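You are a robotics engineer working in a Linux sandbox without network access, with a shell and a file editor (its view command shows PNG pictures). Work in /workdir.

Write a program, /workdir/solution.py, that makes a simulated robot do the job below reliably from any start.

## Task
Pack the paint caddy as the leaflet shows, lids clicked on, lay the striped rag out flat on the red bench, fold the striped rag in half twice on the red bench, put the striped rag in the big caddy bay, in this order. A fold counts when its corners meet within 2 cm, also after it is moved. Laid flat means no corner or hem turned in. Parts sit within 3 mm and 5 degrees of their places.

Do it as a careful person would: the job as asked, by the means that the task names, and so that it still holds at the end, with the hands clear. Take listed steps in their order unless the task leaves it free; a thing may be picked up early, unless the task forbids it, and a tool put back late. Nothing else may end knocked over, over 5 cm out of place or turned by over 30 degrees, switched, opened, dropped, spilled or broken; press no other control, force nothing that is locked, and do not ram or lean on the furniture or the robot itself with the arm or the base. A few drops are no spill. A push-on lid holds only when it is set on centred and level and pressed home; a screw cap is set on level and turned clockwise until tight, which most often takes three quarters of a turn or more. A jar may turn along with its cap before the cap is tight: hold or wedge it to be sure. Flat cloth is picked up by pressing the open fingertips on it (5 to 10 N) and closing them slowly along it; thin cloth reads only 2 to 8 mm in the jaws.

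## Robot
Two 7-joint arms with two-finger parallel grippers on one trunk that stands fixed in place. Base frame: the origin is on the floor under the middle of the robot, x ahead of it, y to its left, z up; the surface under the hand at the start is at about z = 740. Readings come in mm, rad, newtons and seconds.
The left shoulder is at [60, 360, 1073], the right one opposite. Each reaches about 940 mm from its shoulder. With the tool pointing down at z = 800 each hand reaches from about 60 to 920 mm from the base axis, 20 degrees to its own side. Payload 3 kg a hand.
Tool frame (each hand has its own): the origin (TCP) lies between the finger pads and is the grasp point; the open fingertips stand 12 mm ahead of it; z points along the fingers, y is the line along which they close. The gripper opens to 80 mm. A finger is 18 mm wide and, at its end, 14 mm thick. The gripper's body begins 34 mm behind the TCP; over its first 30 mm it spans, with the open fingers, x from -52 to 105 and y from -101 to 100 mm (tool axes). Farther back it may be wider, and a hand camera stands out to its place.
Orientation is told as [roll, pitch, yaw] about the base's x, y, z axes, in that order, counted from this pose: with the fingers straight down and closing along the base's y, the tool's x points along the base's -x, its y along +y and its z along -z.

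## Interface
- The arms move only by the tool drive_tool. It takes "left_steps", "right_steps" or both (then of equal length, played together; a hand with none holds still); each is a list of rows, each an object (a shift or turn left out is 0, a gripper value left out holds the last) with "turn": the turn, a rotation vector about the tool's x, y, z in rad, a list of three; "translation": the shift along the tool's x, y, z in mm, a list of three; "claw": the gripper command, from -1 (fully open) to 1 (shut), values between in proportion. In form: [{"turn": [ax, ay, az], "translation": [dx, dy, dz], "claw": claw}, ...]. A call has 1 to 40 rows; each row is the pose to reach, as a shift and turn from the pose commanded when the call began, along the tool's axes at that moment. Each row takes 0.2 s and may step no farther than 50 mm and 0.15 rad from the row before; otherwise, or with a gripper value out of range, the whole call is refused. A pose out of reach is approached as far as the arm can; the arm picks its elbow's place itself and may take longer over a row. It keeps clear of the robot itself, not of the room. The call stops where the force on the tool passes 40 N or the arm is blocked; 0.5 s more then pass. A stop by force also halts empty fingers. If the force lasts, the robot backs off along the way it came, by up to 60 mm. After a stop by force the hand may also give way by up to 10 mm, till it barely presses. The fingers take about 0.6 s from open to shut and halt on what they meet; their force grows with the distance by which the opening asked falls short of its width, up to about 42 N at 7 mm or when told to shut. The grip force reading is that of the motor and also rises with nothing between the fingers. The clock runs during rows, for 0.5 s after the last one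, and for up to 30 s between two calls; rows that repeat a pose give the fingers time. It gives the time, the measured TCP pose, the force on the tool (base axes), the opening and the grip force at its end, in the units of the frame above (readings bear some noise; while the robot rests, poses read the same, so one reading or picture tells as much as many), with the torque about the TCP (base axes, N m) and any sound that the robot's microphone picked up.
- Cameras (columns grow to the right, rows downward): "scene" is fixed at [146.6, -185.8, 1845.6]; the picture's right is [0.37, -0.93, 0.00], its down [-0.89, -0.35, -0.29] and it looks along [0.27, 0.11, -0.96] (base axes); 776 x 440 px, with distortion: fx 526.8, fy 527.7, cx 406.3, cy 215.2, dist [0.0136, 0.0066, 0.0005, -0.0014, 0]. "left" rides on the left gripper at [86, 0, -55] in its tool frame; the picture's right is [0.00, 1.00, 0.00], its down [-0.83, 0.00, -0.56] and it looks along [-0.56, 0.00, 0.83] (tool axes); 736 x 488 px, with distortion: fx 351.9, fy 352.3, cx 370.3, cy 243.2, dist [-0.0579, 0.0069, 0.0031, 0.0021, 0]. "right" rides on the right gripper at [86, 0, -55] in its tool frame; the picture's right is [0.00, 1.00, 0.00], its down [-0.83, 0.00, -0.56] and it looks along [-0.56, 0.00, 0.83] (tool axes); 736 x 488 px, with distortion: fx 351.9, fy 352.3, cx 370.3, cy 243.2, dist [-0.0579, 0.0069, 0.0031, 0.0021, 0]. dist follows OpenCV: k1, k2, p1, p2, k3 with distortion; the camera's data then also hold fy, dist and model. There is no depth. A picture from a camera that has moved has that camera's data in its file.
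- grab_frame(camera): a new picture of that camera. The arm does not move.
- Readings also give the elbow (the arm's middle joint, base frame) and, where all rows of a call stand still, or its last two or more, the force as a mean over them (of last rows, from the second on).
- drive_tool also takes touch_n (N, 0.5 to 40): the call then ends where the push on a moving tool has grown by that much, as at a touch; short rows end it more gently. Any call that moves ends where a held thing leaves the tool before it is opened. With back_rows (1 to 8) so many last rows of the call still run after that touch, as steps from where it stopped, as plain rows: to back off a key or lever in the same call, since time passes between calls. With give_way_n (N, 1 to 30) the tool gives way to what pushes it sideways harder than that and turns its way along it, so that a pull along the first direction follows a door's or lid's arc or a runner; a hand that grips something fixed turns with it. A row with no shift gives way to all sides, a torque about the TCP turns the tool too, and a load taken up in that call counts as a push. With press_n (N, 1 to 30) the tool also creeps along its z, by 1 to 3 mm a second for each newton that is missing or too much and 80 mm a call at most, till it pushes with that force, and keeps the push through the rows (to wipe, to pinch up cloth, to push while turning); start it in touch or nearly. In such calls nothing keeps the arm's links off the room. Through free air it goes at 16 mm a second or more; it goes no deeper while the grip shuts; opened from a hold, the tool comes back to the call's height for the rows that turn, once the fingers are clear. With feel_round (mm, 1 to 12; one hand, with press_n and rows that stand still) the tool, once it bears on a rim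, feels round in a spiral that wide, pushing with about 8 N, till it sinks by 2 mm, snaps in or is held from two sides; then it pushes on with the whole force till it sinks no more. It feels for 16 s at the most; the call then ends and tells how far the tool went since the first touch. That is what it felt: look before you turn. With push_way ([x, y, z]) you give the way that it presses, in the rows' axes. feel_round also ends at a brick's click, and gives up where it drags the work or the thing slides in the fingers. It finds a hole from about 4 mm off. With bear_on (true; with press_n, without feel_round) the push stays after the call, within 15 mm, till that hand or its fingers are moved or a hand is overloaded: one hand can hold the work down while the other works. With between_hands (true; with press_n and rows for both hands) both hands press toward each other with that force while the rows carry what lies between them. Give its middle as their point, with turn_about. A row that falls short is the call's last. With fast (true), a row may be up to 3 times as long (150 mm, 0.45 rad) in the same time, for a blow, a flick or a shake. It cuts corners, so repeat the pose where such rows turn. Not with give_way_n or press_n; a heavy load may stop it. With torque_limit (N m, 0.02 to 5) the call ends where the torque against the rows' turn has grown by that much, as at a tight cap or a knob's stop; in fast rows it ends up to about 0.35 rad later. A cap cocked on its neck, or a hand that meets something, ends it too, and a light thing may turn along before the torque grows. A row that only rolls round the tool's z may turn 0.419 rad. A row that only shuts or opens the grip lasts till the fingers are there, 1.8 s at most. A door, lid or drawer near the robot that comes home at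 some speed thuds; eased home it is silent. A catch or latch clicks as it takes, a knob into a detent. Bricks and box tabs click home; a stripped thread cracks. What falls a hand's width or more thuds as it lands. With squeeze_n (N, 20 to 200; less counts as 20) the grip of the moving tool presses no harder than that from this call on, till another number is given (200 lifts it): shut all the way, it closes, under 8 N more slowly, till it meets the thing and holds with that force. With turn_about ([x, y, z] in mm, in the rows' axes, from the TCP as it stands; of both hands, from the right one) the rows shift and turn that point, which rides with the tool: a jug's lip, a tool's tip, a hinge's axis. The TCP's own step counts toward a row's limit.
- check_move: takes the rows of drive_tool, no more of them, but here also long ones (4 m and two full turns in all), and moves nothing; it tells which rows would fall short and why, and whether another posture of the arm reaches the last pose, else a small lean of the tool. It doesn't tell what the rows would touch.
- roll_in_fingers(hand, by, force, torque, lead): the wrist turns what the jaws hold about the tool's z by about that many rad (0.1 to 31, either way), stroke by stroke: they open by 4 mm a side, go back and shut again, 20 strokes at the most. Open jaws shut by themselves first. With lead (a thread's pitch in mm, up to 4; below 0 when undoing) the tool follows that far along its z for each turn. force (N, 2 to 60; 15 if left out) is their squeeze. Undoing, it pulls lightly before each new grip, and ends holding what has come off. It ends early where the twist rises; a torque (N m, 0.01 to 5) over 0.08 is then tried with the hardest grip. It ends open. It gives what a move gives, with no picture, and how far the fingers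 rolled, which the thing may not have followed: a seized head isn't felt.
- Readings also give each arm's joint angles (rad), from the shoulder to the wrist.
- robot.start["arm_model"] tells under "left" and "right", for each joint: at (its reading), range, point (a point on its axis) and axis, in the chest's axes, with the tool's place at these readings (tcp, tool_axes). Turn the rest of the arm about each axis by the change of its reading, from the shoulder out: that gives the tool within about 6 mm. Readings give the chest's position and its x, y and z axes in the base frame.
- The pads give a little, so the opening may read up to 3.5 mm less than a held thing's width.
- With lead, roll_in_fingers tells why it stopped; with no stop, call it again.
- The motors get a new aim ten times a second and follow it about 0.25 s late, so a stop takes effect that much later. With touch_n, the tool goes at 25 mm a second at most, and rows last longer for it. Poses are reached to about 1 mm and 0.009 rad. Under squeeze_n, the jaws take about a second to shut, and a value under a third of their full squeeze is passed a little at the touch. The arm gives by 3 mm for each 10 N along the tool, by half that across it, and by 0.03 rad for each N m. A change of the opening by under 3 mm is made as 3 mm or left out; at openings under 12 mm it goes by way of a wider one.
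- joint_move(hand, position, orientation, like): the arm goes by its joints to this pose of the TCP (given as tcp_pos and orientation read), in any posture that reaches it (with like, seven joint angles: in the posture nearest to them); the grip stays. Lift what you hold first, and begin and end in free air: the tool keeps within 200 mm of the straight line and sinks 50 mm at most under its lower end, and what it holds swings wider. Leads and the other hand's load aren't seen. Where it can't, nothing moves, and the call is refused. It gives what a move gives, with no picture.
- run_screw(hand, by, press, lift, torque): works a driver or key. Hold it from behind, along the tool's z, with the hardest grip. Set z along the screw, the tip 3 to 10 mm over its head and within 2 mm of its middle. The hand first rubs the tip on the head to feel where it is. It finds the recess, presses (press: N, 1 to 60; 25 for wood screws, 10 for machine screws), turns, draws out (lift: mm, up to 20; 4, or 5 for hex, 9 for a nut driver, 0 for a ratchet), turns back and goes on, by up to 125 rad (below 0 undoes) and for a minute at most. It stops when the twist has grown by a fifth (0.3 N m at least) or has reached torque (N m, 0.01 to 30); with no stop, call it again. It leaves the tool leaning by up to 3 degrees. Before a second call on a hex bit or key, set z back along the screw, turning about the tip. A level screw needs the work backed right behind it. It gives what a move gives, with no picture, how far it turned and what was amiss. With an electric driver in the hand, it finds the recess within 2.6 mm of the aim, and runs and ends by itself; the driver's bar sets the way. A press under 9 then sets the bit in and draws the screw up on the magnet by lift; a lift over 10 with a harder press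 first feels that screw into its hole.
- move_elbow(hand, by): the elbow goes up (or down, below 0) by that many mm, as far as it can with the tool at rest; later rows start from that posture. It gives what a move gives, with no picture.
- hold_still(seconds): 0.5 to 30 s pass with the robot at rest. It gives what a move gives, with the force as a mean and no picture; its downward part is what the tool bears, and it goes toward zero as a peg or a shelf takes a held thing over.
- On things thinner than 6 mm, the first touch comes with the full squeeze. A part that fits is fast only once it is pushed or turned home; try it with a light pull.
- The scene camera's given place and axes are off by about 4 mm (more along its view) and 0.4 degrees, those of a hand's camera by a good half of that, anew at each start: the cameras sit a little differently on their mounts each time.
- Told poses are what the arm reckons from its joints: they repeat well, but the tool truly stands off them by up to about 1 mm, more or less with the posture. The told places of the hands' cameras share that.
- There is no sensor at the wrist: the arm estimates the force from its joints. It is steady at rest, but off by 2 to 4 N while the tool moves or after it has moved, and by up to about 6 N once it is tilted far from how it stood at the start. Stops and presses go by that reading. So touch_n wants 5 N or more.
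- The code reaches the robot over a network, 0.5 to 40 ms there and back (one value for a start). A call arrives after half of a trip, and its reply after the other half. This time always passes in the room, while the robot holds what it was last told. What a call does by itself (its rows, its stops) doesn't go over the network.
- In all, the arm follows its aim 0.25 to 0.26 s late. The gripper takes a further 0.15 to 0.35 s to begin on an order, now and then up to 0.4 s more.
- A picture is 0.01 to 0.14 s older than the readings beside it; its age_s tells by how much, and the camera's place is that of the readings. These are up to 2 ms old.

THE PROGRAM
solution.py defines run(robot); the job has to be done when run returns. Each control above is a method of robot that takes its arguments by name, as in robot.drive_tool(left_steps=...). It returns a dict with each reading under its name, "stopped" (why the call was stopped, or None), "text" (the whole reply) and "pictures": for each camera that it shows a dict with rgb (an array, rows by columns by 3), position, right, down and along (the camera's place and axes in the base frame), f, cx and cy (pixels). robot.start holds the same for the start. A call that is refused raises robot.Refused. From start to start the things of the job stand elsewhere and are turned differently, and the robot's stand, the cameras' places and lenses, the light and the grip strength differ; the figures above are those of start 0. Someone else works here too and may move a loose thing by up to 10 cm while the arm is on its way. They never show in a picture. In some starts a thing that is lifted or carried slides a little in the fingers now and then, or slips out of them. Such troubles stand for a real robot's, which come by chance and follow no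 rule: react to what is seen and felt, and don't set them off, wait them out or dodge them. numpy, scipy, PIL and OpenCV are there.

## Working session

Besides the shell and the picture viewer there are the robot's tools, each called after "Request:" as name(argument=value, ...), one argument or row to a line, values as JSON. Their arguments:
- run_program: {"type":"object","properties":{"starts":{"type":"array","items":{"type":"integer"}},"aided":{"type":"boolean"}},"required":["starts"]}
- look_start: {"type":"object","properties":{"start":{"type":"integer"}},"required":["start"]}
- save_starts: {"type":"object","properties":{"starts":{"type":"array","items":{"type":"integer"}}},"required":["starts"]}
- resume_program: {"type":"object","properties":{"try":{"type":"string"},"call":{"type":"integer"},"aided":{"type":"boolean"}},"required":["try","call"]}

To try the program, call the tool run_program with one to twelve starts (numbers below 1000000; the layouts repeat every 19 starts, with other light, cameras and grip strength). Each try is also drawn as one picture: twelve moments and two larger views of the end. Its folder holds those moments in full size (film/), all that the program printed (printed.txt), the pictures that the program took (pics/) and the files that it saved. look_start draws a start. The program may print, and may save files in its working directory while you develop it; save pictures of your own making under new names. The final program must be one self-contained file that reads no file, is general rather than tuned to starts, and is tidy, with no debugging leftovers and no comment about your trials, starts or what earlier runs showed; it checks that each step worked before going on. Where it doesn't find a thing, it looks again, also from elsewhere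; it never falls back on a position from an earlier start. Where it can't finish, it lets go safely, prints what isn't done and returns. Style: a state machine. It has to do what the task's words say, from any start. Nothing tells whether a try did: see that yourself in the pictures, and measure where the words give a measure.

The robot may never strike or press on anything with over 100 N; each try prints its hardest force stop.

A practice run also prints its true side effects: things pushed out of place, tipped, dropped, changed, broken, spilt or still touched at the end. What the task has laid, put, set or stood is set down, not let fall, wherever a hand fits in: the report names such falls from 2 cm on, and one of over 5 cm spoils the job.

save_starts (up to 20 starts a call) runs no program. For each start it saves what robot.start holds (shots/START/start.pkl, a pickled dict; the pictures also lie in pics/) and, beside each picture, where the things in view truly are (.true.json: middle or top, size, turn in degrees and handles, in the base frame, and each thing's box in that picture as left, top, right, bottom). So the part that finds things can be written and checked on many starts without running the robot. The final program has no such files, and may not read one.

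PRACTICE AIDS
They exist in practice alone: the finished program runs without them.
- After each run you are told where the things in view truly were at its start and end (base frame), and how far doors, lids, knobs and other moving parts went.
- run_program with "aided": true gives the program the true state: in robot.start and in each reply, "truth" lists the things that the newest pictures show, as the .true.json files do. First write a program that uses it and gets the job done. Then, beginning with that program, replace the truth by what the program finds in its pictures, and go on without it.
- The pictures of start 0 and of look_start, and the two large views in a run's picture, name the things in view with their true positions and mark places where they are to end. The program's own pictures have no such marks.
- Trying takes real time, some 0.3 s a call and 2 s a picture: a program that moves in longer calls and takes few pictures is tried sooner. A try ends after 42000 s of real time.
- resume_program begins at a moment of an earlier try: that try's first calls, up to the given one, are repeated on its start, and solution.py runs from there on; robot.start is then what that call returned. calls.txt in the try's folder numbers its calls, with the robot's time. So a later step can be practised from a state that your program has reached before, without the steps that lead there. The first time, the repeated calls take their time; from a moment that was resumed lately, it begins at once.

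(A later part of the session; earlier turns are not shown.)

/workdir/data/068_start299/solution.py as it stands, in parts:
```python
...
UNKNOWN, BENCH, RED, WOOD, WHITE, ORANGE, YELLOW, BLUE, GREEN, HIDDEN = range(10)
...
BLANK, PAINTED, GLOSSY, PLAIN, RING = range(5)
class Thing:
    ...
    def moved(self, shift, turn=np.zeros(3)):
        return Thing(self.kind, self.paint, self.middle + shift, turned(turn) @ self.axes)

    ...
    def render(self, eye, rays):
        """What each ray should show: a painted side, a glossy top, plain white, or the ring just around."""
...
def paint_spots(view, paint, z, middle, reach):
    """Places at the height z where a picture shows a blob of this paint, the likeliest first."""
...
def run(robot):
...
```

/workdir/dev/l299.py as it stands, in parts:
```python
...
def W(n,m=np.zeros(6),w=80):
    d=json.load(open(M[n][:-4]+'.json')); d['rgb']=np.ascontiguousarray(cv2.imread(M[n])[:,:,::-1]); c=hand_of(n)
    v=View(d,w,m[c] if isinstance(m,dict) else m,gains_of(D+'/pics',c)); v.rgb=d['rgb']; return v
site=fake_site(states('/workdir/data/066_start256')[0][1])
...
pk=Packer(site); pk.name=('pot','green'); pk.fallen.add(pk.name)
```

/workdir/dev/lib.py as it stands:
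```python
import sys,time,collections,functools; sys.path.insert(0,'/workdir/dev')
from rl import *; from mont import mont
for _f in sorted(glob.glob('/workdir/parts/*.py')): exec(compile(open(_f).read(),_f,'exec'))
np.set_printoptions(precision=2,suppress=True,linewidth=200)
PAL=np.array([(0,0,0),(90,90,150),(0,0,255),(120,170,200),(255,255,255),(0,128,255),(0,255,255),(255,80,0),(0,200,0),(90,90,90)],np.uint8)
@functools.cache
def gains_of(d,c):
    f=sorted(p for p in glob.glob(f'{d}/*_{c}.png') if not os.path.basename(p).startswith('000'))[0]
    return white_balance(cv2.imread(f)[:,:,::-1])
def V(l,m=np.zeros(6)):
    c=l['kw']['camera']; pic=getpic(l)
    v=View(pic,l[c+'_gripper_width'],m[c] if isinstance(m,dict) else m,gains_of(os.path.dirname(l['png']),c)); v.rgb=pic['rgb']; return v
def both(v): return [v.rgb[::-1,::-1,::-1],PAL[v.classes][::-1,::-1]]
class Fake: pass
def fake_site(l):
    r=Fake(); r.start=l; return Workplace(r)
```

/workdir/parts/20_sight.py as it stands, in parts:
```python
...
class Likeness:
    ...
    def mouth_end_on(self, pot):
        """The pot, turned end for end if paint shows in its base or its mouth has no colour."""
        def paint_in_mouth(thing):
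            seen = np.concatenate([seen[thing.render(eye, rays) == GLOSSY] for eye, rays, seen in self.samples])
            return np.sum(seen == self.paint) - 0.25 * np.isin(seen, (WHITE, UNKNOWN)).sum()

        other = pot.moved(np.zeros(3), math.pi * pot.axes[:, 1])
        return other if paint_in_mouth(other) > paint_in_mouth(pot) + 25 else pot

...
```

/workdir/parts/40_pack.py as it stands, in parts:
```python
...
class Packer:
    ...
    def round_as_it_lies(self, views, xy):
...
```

```bash
cd /workdir; cat parts/*.py > solution.py; cd dev; cat > t299c.py <<'EOF'
from l299 import *
import lib, sys
import collections
cls=[v for k,v in vars(lib).items() if isinstance(v,type) and hasattr(v,'mouth_end_on')][0]
orig=cls.mouth_end_on
def dbg(self,pot):
    other=pot.moved(np.zeros(3), math.pi*pot.axes[:,1])
    for th in (pot,other):
        seen=np.concatenate([seen[th.render(eye,rays)==GLOSSY] for eye,rays,seen in self.samples])
        print('  ',th.middle.round(),th.axes[:,2].round(2),dict(collections.Counter(seen.tolist())),'paint',self.paint,'W',WHITE,'U',UNKNOWN)
    return orig(self,pot)
cls.mouth_end_on=dbg
for ns in ((164,166,168),(134,136,138)):
    t=pk.round_as_it_lies([W(n,site.mounts) for n in ns],np.array(paint_spots(W(ns[-1],site.mounts),'green',762,np.array([800,330.]),200)[0])); print(ns,t.middle,t.axes[:,2])
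EOF
timeout 100 python t299c.py; cd ..; grep -n "def round_as_it_lies" -A32 parts/40_pack.py
```

```text
   [830. 366. 763.] [-0.93 -0.28 -0.24] {0: 94, 4: 1} paint 8 W 4 U 0
   [830. 366. 763.] [0.93 0.28 0.24] {} paint 8 W 4 U 0
(164, 166, 168) [830. 366. 763.] [-0.93 -0.28 -0.24]
   [783. 366. 778.] [0.45 0.43 0.78] {8: 450, 4: 563, 9: 1} paint 8 W 4 U 0
   [783. 366. 778.] [-0.45 -0.43 -0.78] {} paint 8 W 4 U 0
(134, 136, 138) [783.   365.5  777.75] [0.45 0.43 0.78]
156:    def round_as_it_lies(self, views, xy):
157-        kind, paint = self.name
158-        (radius, height), ground = SIZES[kind], self.site.ground(xy)
159-        standing = Thing(kind, paint, at(xy, ground + height / 2))
160-        guesses = [standing] + [on_its_side(kind, paint, at(xy, ground + radius), k * math.pi / 4) for k in range(8)]
161-        if kind == "pot":
162-            guesses.append(standing.moved(np.zeros(3), [math.pi, 0, 0]))
163-        likeness = Likeness(views, standing, 85, 2.5)
164-        thing, _ = max((likeness.fit(guess, shifts(12, *np.eye(3)) + turns(0.3, *np.eye(3)), 3) for guess in guesses),
165-                       key=lambda fit: fit[1])
166-        likeness = Likeness(views, thing, 56, 1.2)
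167-        steps = shifts(3, *np.eye(3)) + turns(0.08, *np.eye(3))
168-        thing, _ = likeness.fit(thing, steps, 3)
169-        if kind == "pot":
170-            thing, _ = likeness.fit(likeness.mouth_end_on(thing), steps, 3)
171-        if likeness.quality(thing) < 0.55:
172-            return None
173-        axis = thing.axes[:, 2] * (-1 if kind == "lid" and thing.axes[2, 2] < 0 else 1)
174-        tilt = math.acos(np.clip(axis[2], -1, 1))
175-        resting = round(tilt / (math.pi / 2)) * math.pi / 2
176-        tilt = resting if abs(tilt - resting) < 0.15 else tilt
177-        return Thing(kind, paint, thing.middle, turned(UP * bearing(axis)) @ turned([0, tilt, 0]))
178-
179-    @staticmethod
180-    def brush_as_it_lies(views, xy):
181-        def score(change):
182-            trial = thing.moved(change[:3], change[3:])
183-            return sum(weight * table[view.classes_at(trial.middle + np.column_stack(
184-                [points, np.full(len(points), 6.0)]) @ trial.axes.T)].mean()
185-                       for view in views for points, table, weight in BRUSH_PATTERN)
186-
187-        (pose, _), z = max(((find_pattern(views, BRUSH_PATTERN, z + 6, xy, 60), z)
188-                            for z in BENCH_Z + np.arange(8, 90, 12)), key=lambda found: found[0][1])
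```

```bash
cd /workdir; sed -i 's/paint_in_mouth(pot) + 25 else pot/paint_in_mouth(pot) + 20 else pot/' parts/20_sight.py; sed -n 186,206p data/068_start299/calls.txt | cut -c1-150; cat parts/*.py dev/e30.py > solution.py
```

```text
186 240.4 s drive_tool
187 240.4 s grab_frame
188 242.3 s drive_tool
189 242.3 s grab_frame
190 247.4 s drive_tool
191 247.5 s grab_frame
192 250.5 s drive_tool
193 252.0 s drive_tool
194 252.9 s drive_tool
195 256.5 s drive_tool
196 256.5 s grab_frame
197 256.6 s check_move
198 256.7 s check_move
199 262.8 s drive_tool
200 262.8 s grab_frame
201 267.1 s drive_tool
202 267.1 s grab_frame
203 271.7 s joint_move
204 274.0 s drive_tool
205 274.0 s grab_frame
206 274.0 s grab_frame
```

Request:
resume_program(
  try="068_start299",
  call=194,
)

```text
start 299: the program ran to its end; ended at 326 s after 48 calls; force stops 0; side effects: none; picture: runs/069_start299/film.png
truly, at the start (base frame, mm): green sample pot middle [765.0, 358.0, 771.0], turned 48.0 degrees; blue sample pot middle [401.0, 142.0, 771.0], turned 3.0 degrees; yellow sample pot middle [485.0, 227.0, 771.0], turned -152.0 degrees; orange sample pot middle [407.0, 424.0, 771.0], turned -97.0 degrees; sash brush middle [474.0, -41.0, 748.0], turned -179.0 degrees; green pot lid middle [392.0, 244.0, 747.0], turned -120.0 degrees; blue pot lid middle [655.0, 274.0, 747.0], turned 152.0 degrees; yellow pot lid middle [625.0, 414.0, 747.0], turned 149.0 degrees; orange pot lid middle [403.0, -78.0, 747.0], turned -96.0 degrees; striped rag middle [631.0, 46.0, 756.0], its own corners [[511.0, 56.0, 741.0], [592.0, 109.0, 742.0], [786.0, 87.0, 741.0], [678.0, -31.0, 777.0]], 23% lying open; red bench top [670.0, -75.0, 740.0], turned -90.0 degrees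; big caddy bay top [515.0, -281.0, 746.0], turned -90.0 degrees; paint caddy middle [515.0, -350.0, 758.0], turned -90.0 degrees; leaflet middle [841.0, -385.0, 873.0], turned -98.0 degrees
truly, at the end (base frame, mm): green sample pot middle [413.0, -424.0, 777.0], turned 23.0 degrees; blue sample pot middle [480.0, -424.0, 777.0], turned 3.0 degrees; yellow sample pot middle [549.0, -424.0, 777.0], turned -151.0 degrees; orange sample pot middle [617.0, -424.0, 777.0], turned -99.0 degrees; sash brush middle [474.0, -41.0, 748.0], turned -179.0 degrees; orange pot lid middle [403.0, -78.0, 747.0], turned -96.0 degrees; striped rag middle [631.0, 46.0, 756.0], its own corners [[511.0, 56.0, 741.0], [592.0, 109.0, 742.0], [786.0, 87.0, 741.0], [678.0, -31.0, 777.0]], 23% lying open; red bench top [670.0, -75.0, 740.0], turned -90.0 degrees; big caddy bay top [515.0, -281.0, 746.0], turned -90.0 degrees; paint caddy middle [515.0, -350.0, 758.0], turned -90.0 degrees; leaflet middle [841.0, -385.0, 873.0], turned -98.0 degrees
  254 s: SURVEY
  260 s: CHOOSE
  260 s: PICK
   pot [407. 120. 771.] [0. 0. 1.]
  276 s: SET_DOWN
  289 s: PICK
   pot [412. 348. 766.] [ 1. -0.  0.]
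  299 s: SET_DOWN
  309 s: PICK
   pot [576. -96. 771.] [-0.  0.  1.]
  318 s: SEAT_POT
  326 s: CHOOSE
State.DONE
```

```bash
cd /workdir; cat parts/*.py > solution.py; grep -n "^PATIENCE" solution.py; cat parts/90_main.py; ls runs/069_start299/film | tail -4
```

```text
817:PATIENCE = 11000.0


# ---------------------------------------------------------------- the job

RAG_STEPS = ("laid out flat", "folded once", "folded twice, corner on corner", "neatly in the big bay")
MOST_SETBACKS, MOST_STEPS = 100, 1500
# What a picture that shows nothing useful may raise when it is measured.
UNREADABLE = (ValueError, IndexError, cv2.error)


def run_states(site, steps, state):
    """Go from state to state till one is reached that is not among these steps."""
    setbacks = 0
    for _ in range(MOST_STEPS):
        if state not in steps:
            return state
        print(f"{site.arms.reading['time']:5.0f} s: {state.name}")
        try:
            state = steps[state]()
        except (Setback, site.robot.Refused, *UNREADABLE) as trouble:
            print(f"Setback: {trouble}")
            setbacks += 1
            state = State.GIVE_UP if setbacks >= MOST_SETBACKS or site.out_of_time() else State.RECOVER
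    return State.GIVE_UP


def give_up(robot, packer, folder):
    """Put down what is held, take the hands away and tell what is left undone."""
    for step in (packer.let_go, folder.recover):
        try:
            step()
        except (Setback, robot.Refused) as trouble:
            print(f"Setback while letting go: {trouble}")
    undone = [f"the {title(name)} is not in its place" for name in PARTS if name not in packer.site.packed]
    undone += [f"the rag is not {step}" for step in RAG_STEPS[folder.done:]]
    print("Not done: " + "; ".join(undone) + ".")


def run(robot):
    site = Workplace(robot)
    packer, folder = Packer(site), Folder(site)
    packing = {State.SURVEY: packer.survey, State.CHOOSE: packer.choose, State.SEARCH: packer.search,
               State.NUDGE: packer.nudge, State.PICK: packer.pick, State.SET_DOWN: packer.set_down,
               State.SEAT_POT: packer.seat_pot, State.FIT_LID: packer.fit_lid, State.LAY_BRUSH: packer.lay_brush,
               State.TRIM_BRUSH: packer.trim_brush, State.CHECK_CADDY: packer.check_caddy,
               State.RECOVER: packer.recover}
    folding = {State.READ_RAG: folder.read_rag, State.HANG_RAG: folder.hang_rag, State.SPAN_RAG: folder.span_rag,
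               State.SPREAD_RAG: folder.spread_rag, State.SMOOTH_RAG: folder.smooth_rag, State.DRAW_RAG: folder.draw_rag,
               State.FOLD_ONCE: folder.fold_over, State.FOLD_TWICE: folder.fold_over,
               State.UNCURL_RAG: folder.uncurl_rag, State.TURN_RAG: folder.turn_rag, State.STOW_RAG: folder.stow_rag,
               State.CENTRE_RAG: folder.centre_rag, State.CHECK_BAY: folder.check_bay, State.RECOVER: folder.recover}
    state = run_states(site, packing, State.SURVEY)
    state = run_states(site, folding, state)
    if state is State.DONE:
        print("Done: the caddy is packed, and the rag lies folded in its big bay.")
    else:
        give_up(robot, packer, folder)
08_189s.png
09_230s.png
10_287s.png
11_326s.png
```

View /workdir/runs/069_start299/film.png

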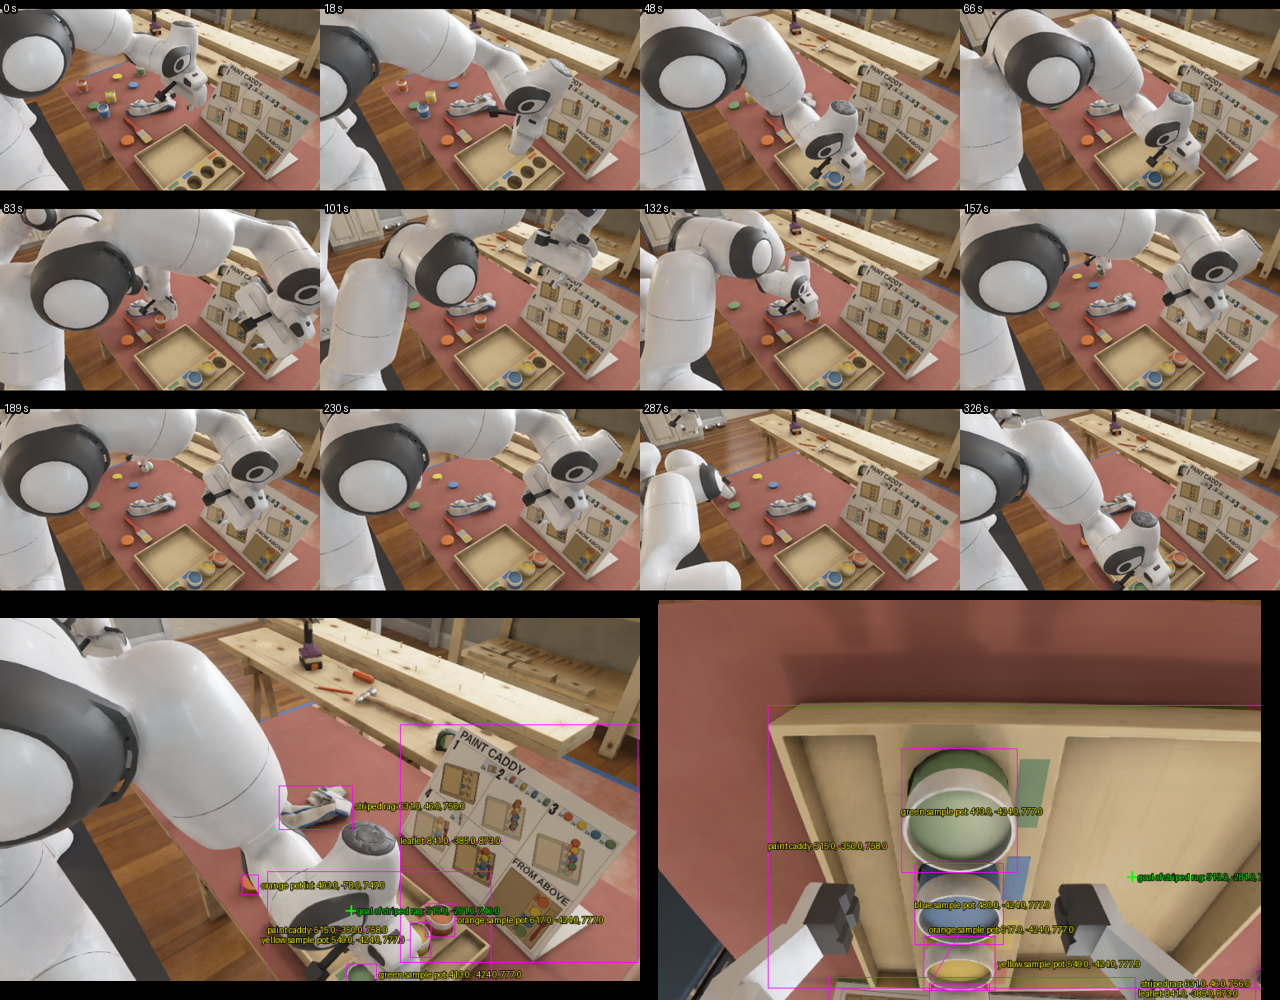

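```bash
cd /workdir; for s in 295 296 297 301 303 305; do f=$(ls -d runs/068_start$s data/068_start$s 2>/dev/null | head -1); echo $s $f $(grep -E " s: " $f/printed.txt | tail -1); done; grep -n "robot.start" parts/*.py; (cat parts/*.py; printf '\n\nPATIENCE = 850.0\n') > solution.py
```

```text
295 runs/068_start295 790 s: CHECK_BAY
296 runs/068_start296 1036 s: CHECK_BAY
297 runs/068_start297 581 s: CHECK_BAY
301 runs/068_start301 1457 s: CHECK_BAY
303 runs/068_start303 973 s: CHECK_BAY
305 runs/068_start305 629 s: CHECK_BAY
parts/10_motion.py:121:        self.reading = robot.start
```

Request:
resume_program(
  try="068_start297",
  call=1,
)

```text
start 297: the program ran to its end; ended at 869 s after 493 calls; force stops 0; side effects: none; picture: runs/070_start297/film.png
truly, at the start (base frame, mm): green sample pot middle [500.0, 158.0, 771.0], turned -104.0 degrees; blue sample pot middle [618.0, 233.0, 771.0], turned 66.0 degrees; yellow sample pot middle [598.0, 116.0, 771.0], turned -61.0 degrees; orange sample pot middle [497.0, 265.0, 771.0], turned -168.0 degrees; sash brush middle [562.0, -145.0, 748.0], turned -86.0 degrees; green pot lid middle [463.0, 66.0, 747.0], turned -178.0 degrees; blue pot lid middle [382.0, -3.0, 747.0], turned -178.0 degrees; yellow pot lid middle [383.0, 168.0, 747.0], turned -109.0 degrees; orange pot lid middle [391.0, 294.0, 747.0], turned -88.0 degrees; striped rag middle [616.0, -42.0, 755.0], its own corners [[494.0, -20.0, 741.0], [579.0, 27.0, 741.0], [743.0, 23.0, 741.0], [742.0, -171.0, 741.0]], 29% lying open; red bench top [670.0, -125.0, 740.0], turned -90.0 degrees; big caddy bay top [515.0, -331.0, 746.0], turned -90.0 degrees; paint caddy middle [515.0, -400.0, 758.0], turned -90.0 degrees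; leaflet middle [852.0, -313.0, 873.0], turned -94.0 degrees
truly, at the end (base frame, mm): green sample pot middle [413.0, -477.0, 777.0], turned -105.0 degrees; blue sample pot middle [480.0, -475.0, 777.0], turned 65.0 degrees; yellow sample pot middle [550.0, -476.0, 777.0], turned -60.0 degrees; orange sample pot middle [618.0, -475.0, 777.0], turned -168.0 degrees; sash brush middle [515.0, -540.0, 768.0], turned -89.0 degrees; green pot lid middle [413.0, -477.0, 806.0], turned -145.0 degrees; blue pot lid middle [480.0, -475.0, 806.0], turned -179.0 degrees; yellow pot lid middle [550.0, -476.0, 806.0], turned -109.0 degrees; orange pot lid middle [618.0, -475.0, 806.0], turned -88.0 degrees; striped rag middle [516.0, -336.0, 750.0], its own corners [[620.0, -272.0, 755.0], [611.0, -275.0, 748.0], [612.0, -274.0, 750.0], [613.0, -270.0, 755.0]], 26% lying open; red bench top [670.0, -125.0, 740.0], turned -90.0 degrees; big caddy bay top [515.0, -332.0, 746.0], turned -90.0 degrees; paint caddy middle [515.0, -401.0, 758.0], turned -90.0 degrees; leaflet middle [852.0, -313.0, 873.0], turned -94.0 degrees
    2 s: SURVEY
   26 s: CHOOSE
   26 s: PICK
   41 s: SEAT_POT
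   52 s: CHOOSE
   52 s: PICK
   59 s: SEAT_POT
   69 s: CHOOSE
   69 s: PICK
   77 s: SET_DOWN
   85 s: PICK
   94 s: SEAT_POT
  104 s: CHOOSE
  104 s: PICK
  112 s: SET_DOWN
  119 s: PICK
  128 s: SEAT_POT
  139 s: CHOOSE
  139 s: PICK
  146 s: FIT_LID
  154 s: CHOOSE
  154 s: PICK
  161 s: FIT_LID
  169 s: CHOOSE
  169 s: PICK
  176 s: FIT_LID
  189 s: CHOOSE
  189 s: PICK
  196 s: SET_DOWN
  204 s: PICK
  212 s: FIT_LID
  222 s: CHOOSE
  222 s: PICK
  228 s: LAY_BRUSH
  235 s: TRIM_BRUSH
  244 s: CHOOSE
  244 s: CHECK_CADDY
  246 s: READ_RAG
  254 s: HANG_RAG
  281 s: SPAN_RAG
  314 s: READ_RAG
  329 s: SPREAD_RAG
  364 s: READ_RAG
  370 s: SMOOTH_RAG
  400 s: READ_RAG
  404 s: FOLD_ONCE
  448 s: READ_RAG
  453 s: FOLD_TWICE
  493 s: READ_RAG
  497 s: UNCURL_RAG
  514 s: READ_RAG
  516 s: STOW_RAG
  516 s: TURN_RAG
  527 s: READ_RAG
  530 s: STOW_RAG
  534 s: HANG_RAG
  561 s: SPAN_RAG
  593 s: READ_RAG
  610 s: SPREAD_RAG
  647 s: READ_RAG
  651 s: SMOOTH_RAG
  678 s: READ_RAG
  681 s: FOLD_ONCE
  724 s: READ_RAG
  733 s: FOLD_TWICE
  772 s: READ_RAG
  776 s: UNCURL_RAG
  794 s: READ_RAG
  796 s: STOW_RAG
  796 s: TURN_RAG
  807 s: READ_RAG
  810 s: STOW_RAG
  842 s: CHECK_BAY
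  846 s: UNCURL_RAG
  863 s: CHECK_BAY
Done: the caddy is packed, and the rag lies folded in its big bay.
```

```bash
cd /workdir; cat parts/*.py > solution.py; grep -n "^PATIENCE" solution.py
```

```text
817:PATIENCE = 11000.0
```

View /workdir/runs/070_start297/film.png

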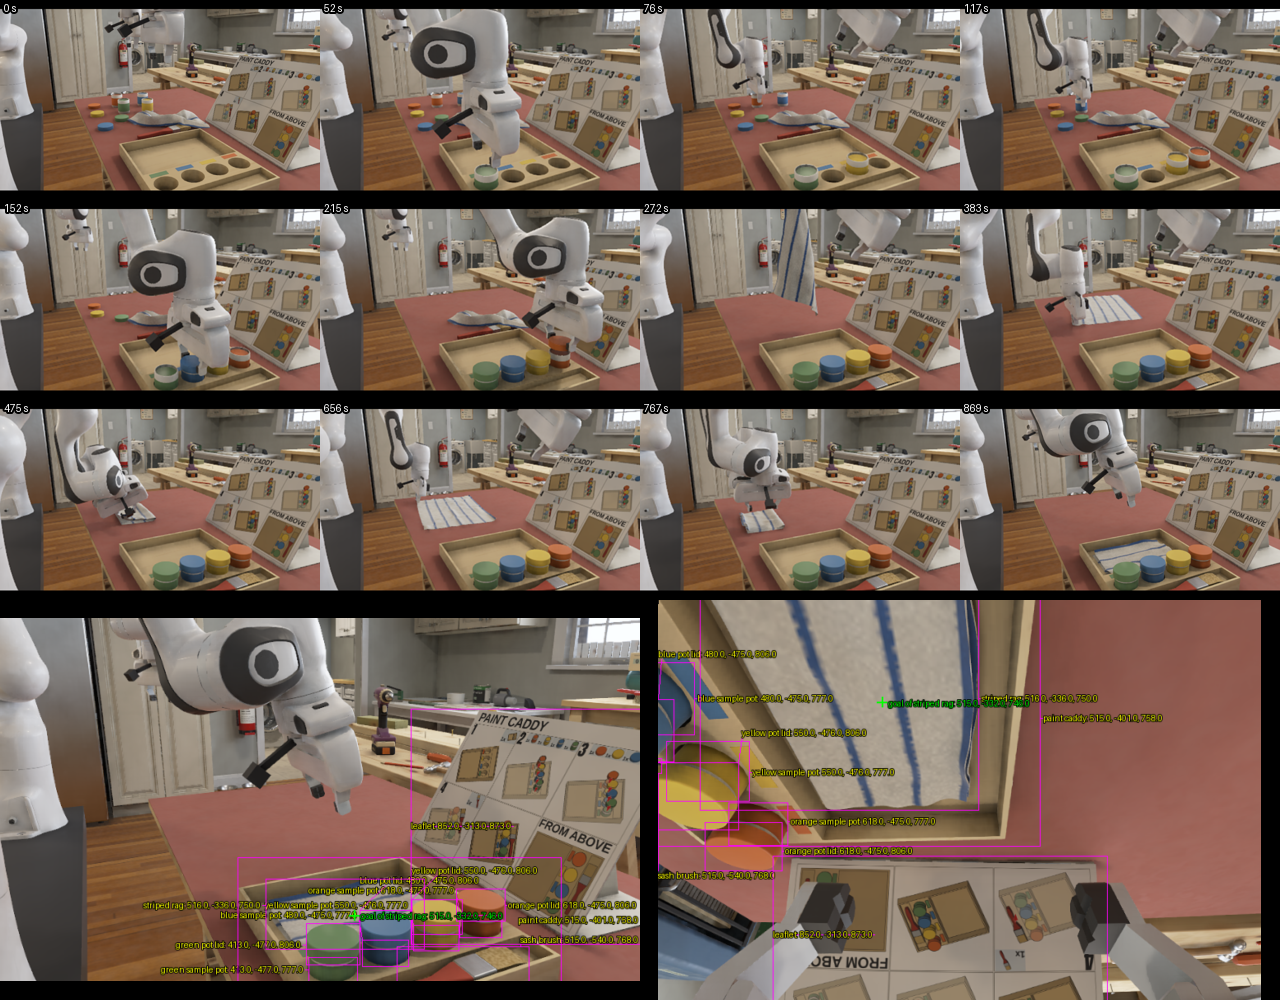

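```bash
cd /workdir; cat parts/*.py | cmp - solution.py && echo same; python -B -c "import solution; print(solution.PATIENCE, solution.run)"; grep -c "^def run(" solution.py; grep -nE "open\(|imwrite|imread|pickle|truth|np\.save|np\.load" solution.py; python -m pyflakes solution.py 2>&1 | head; rm -rf __pycache__; wc -l solution.py
```

```text
same
11000.0 <function run at 0x7f0154b87100>
1
python3.13: No module named pyflakes
2707 solution.py
```

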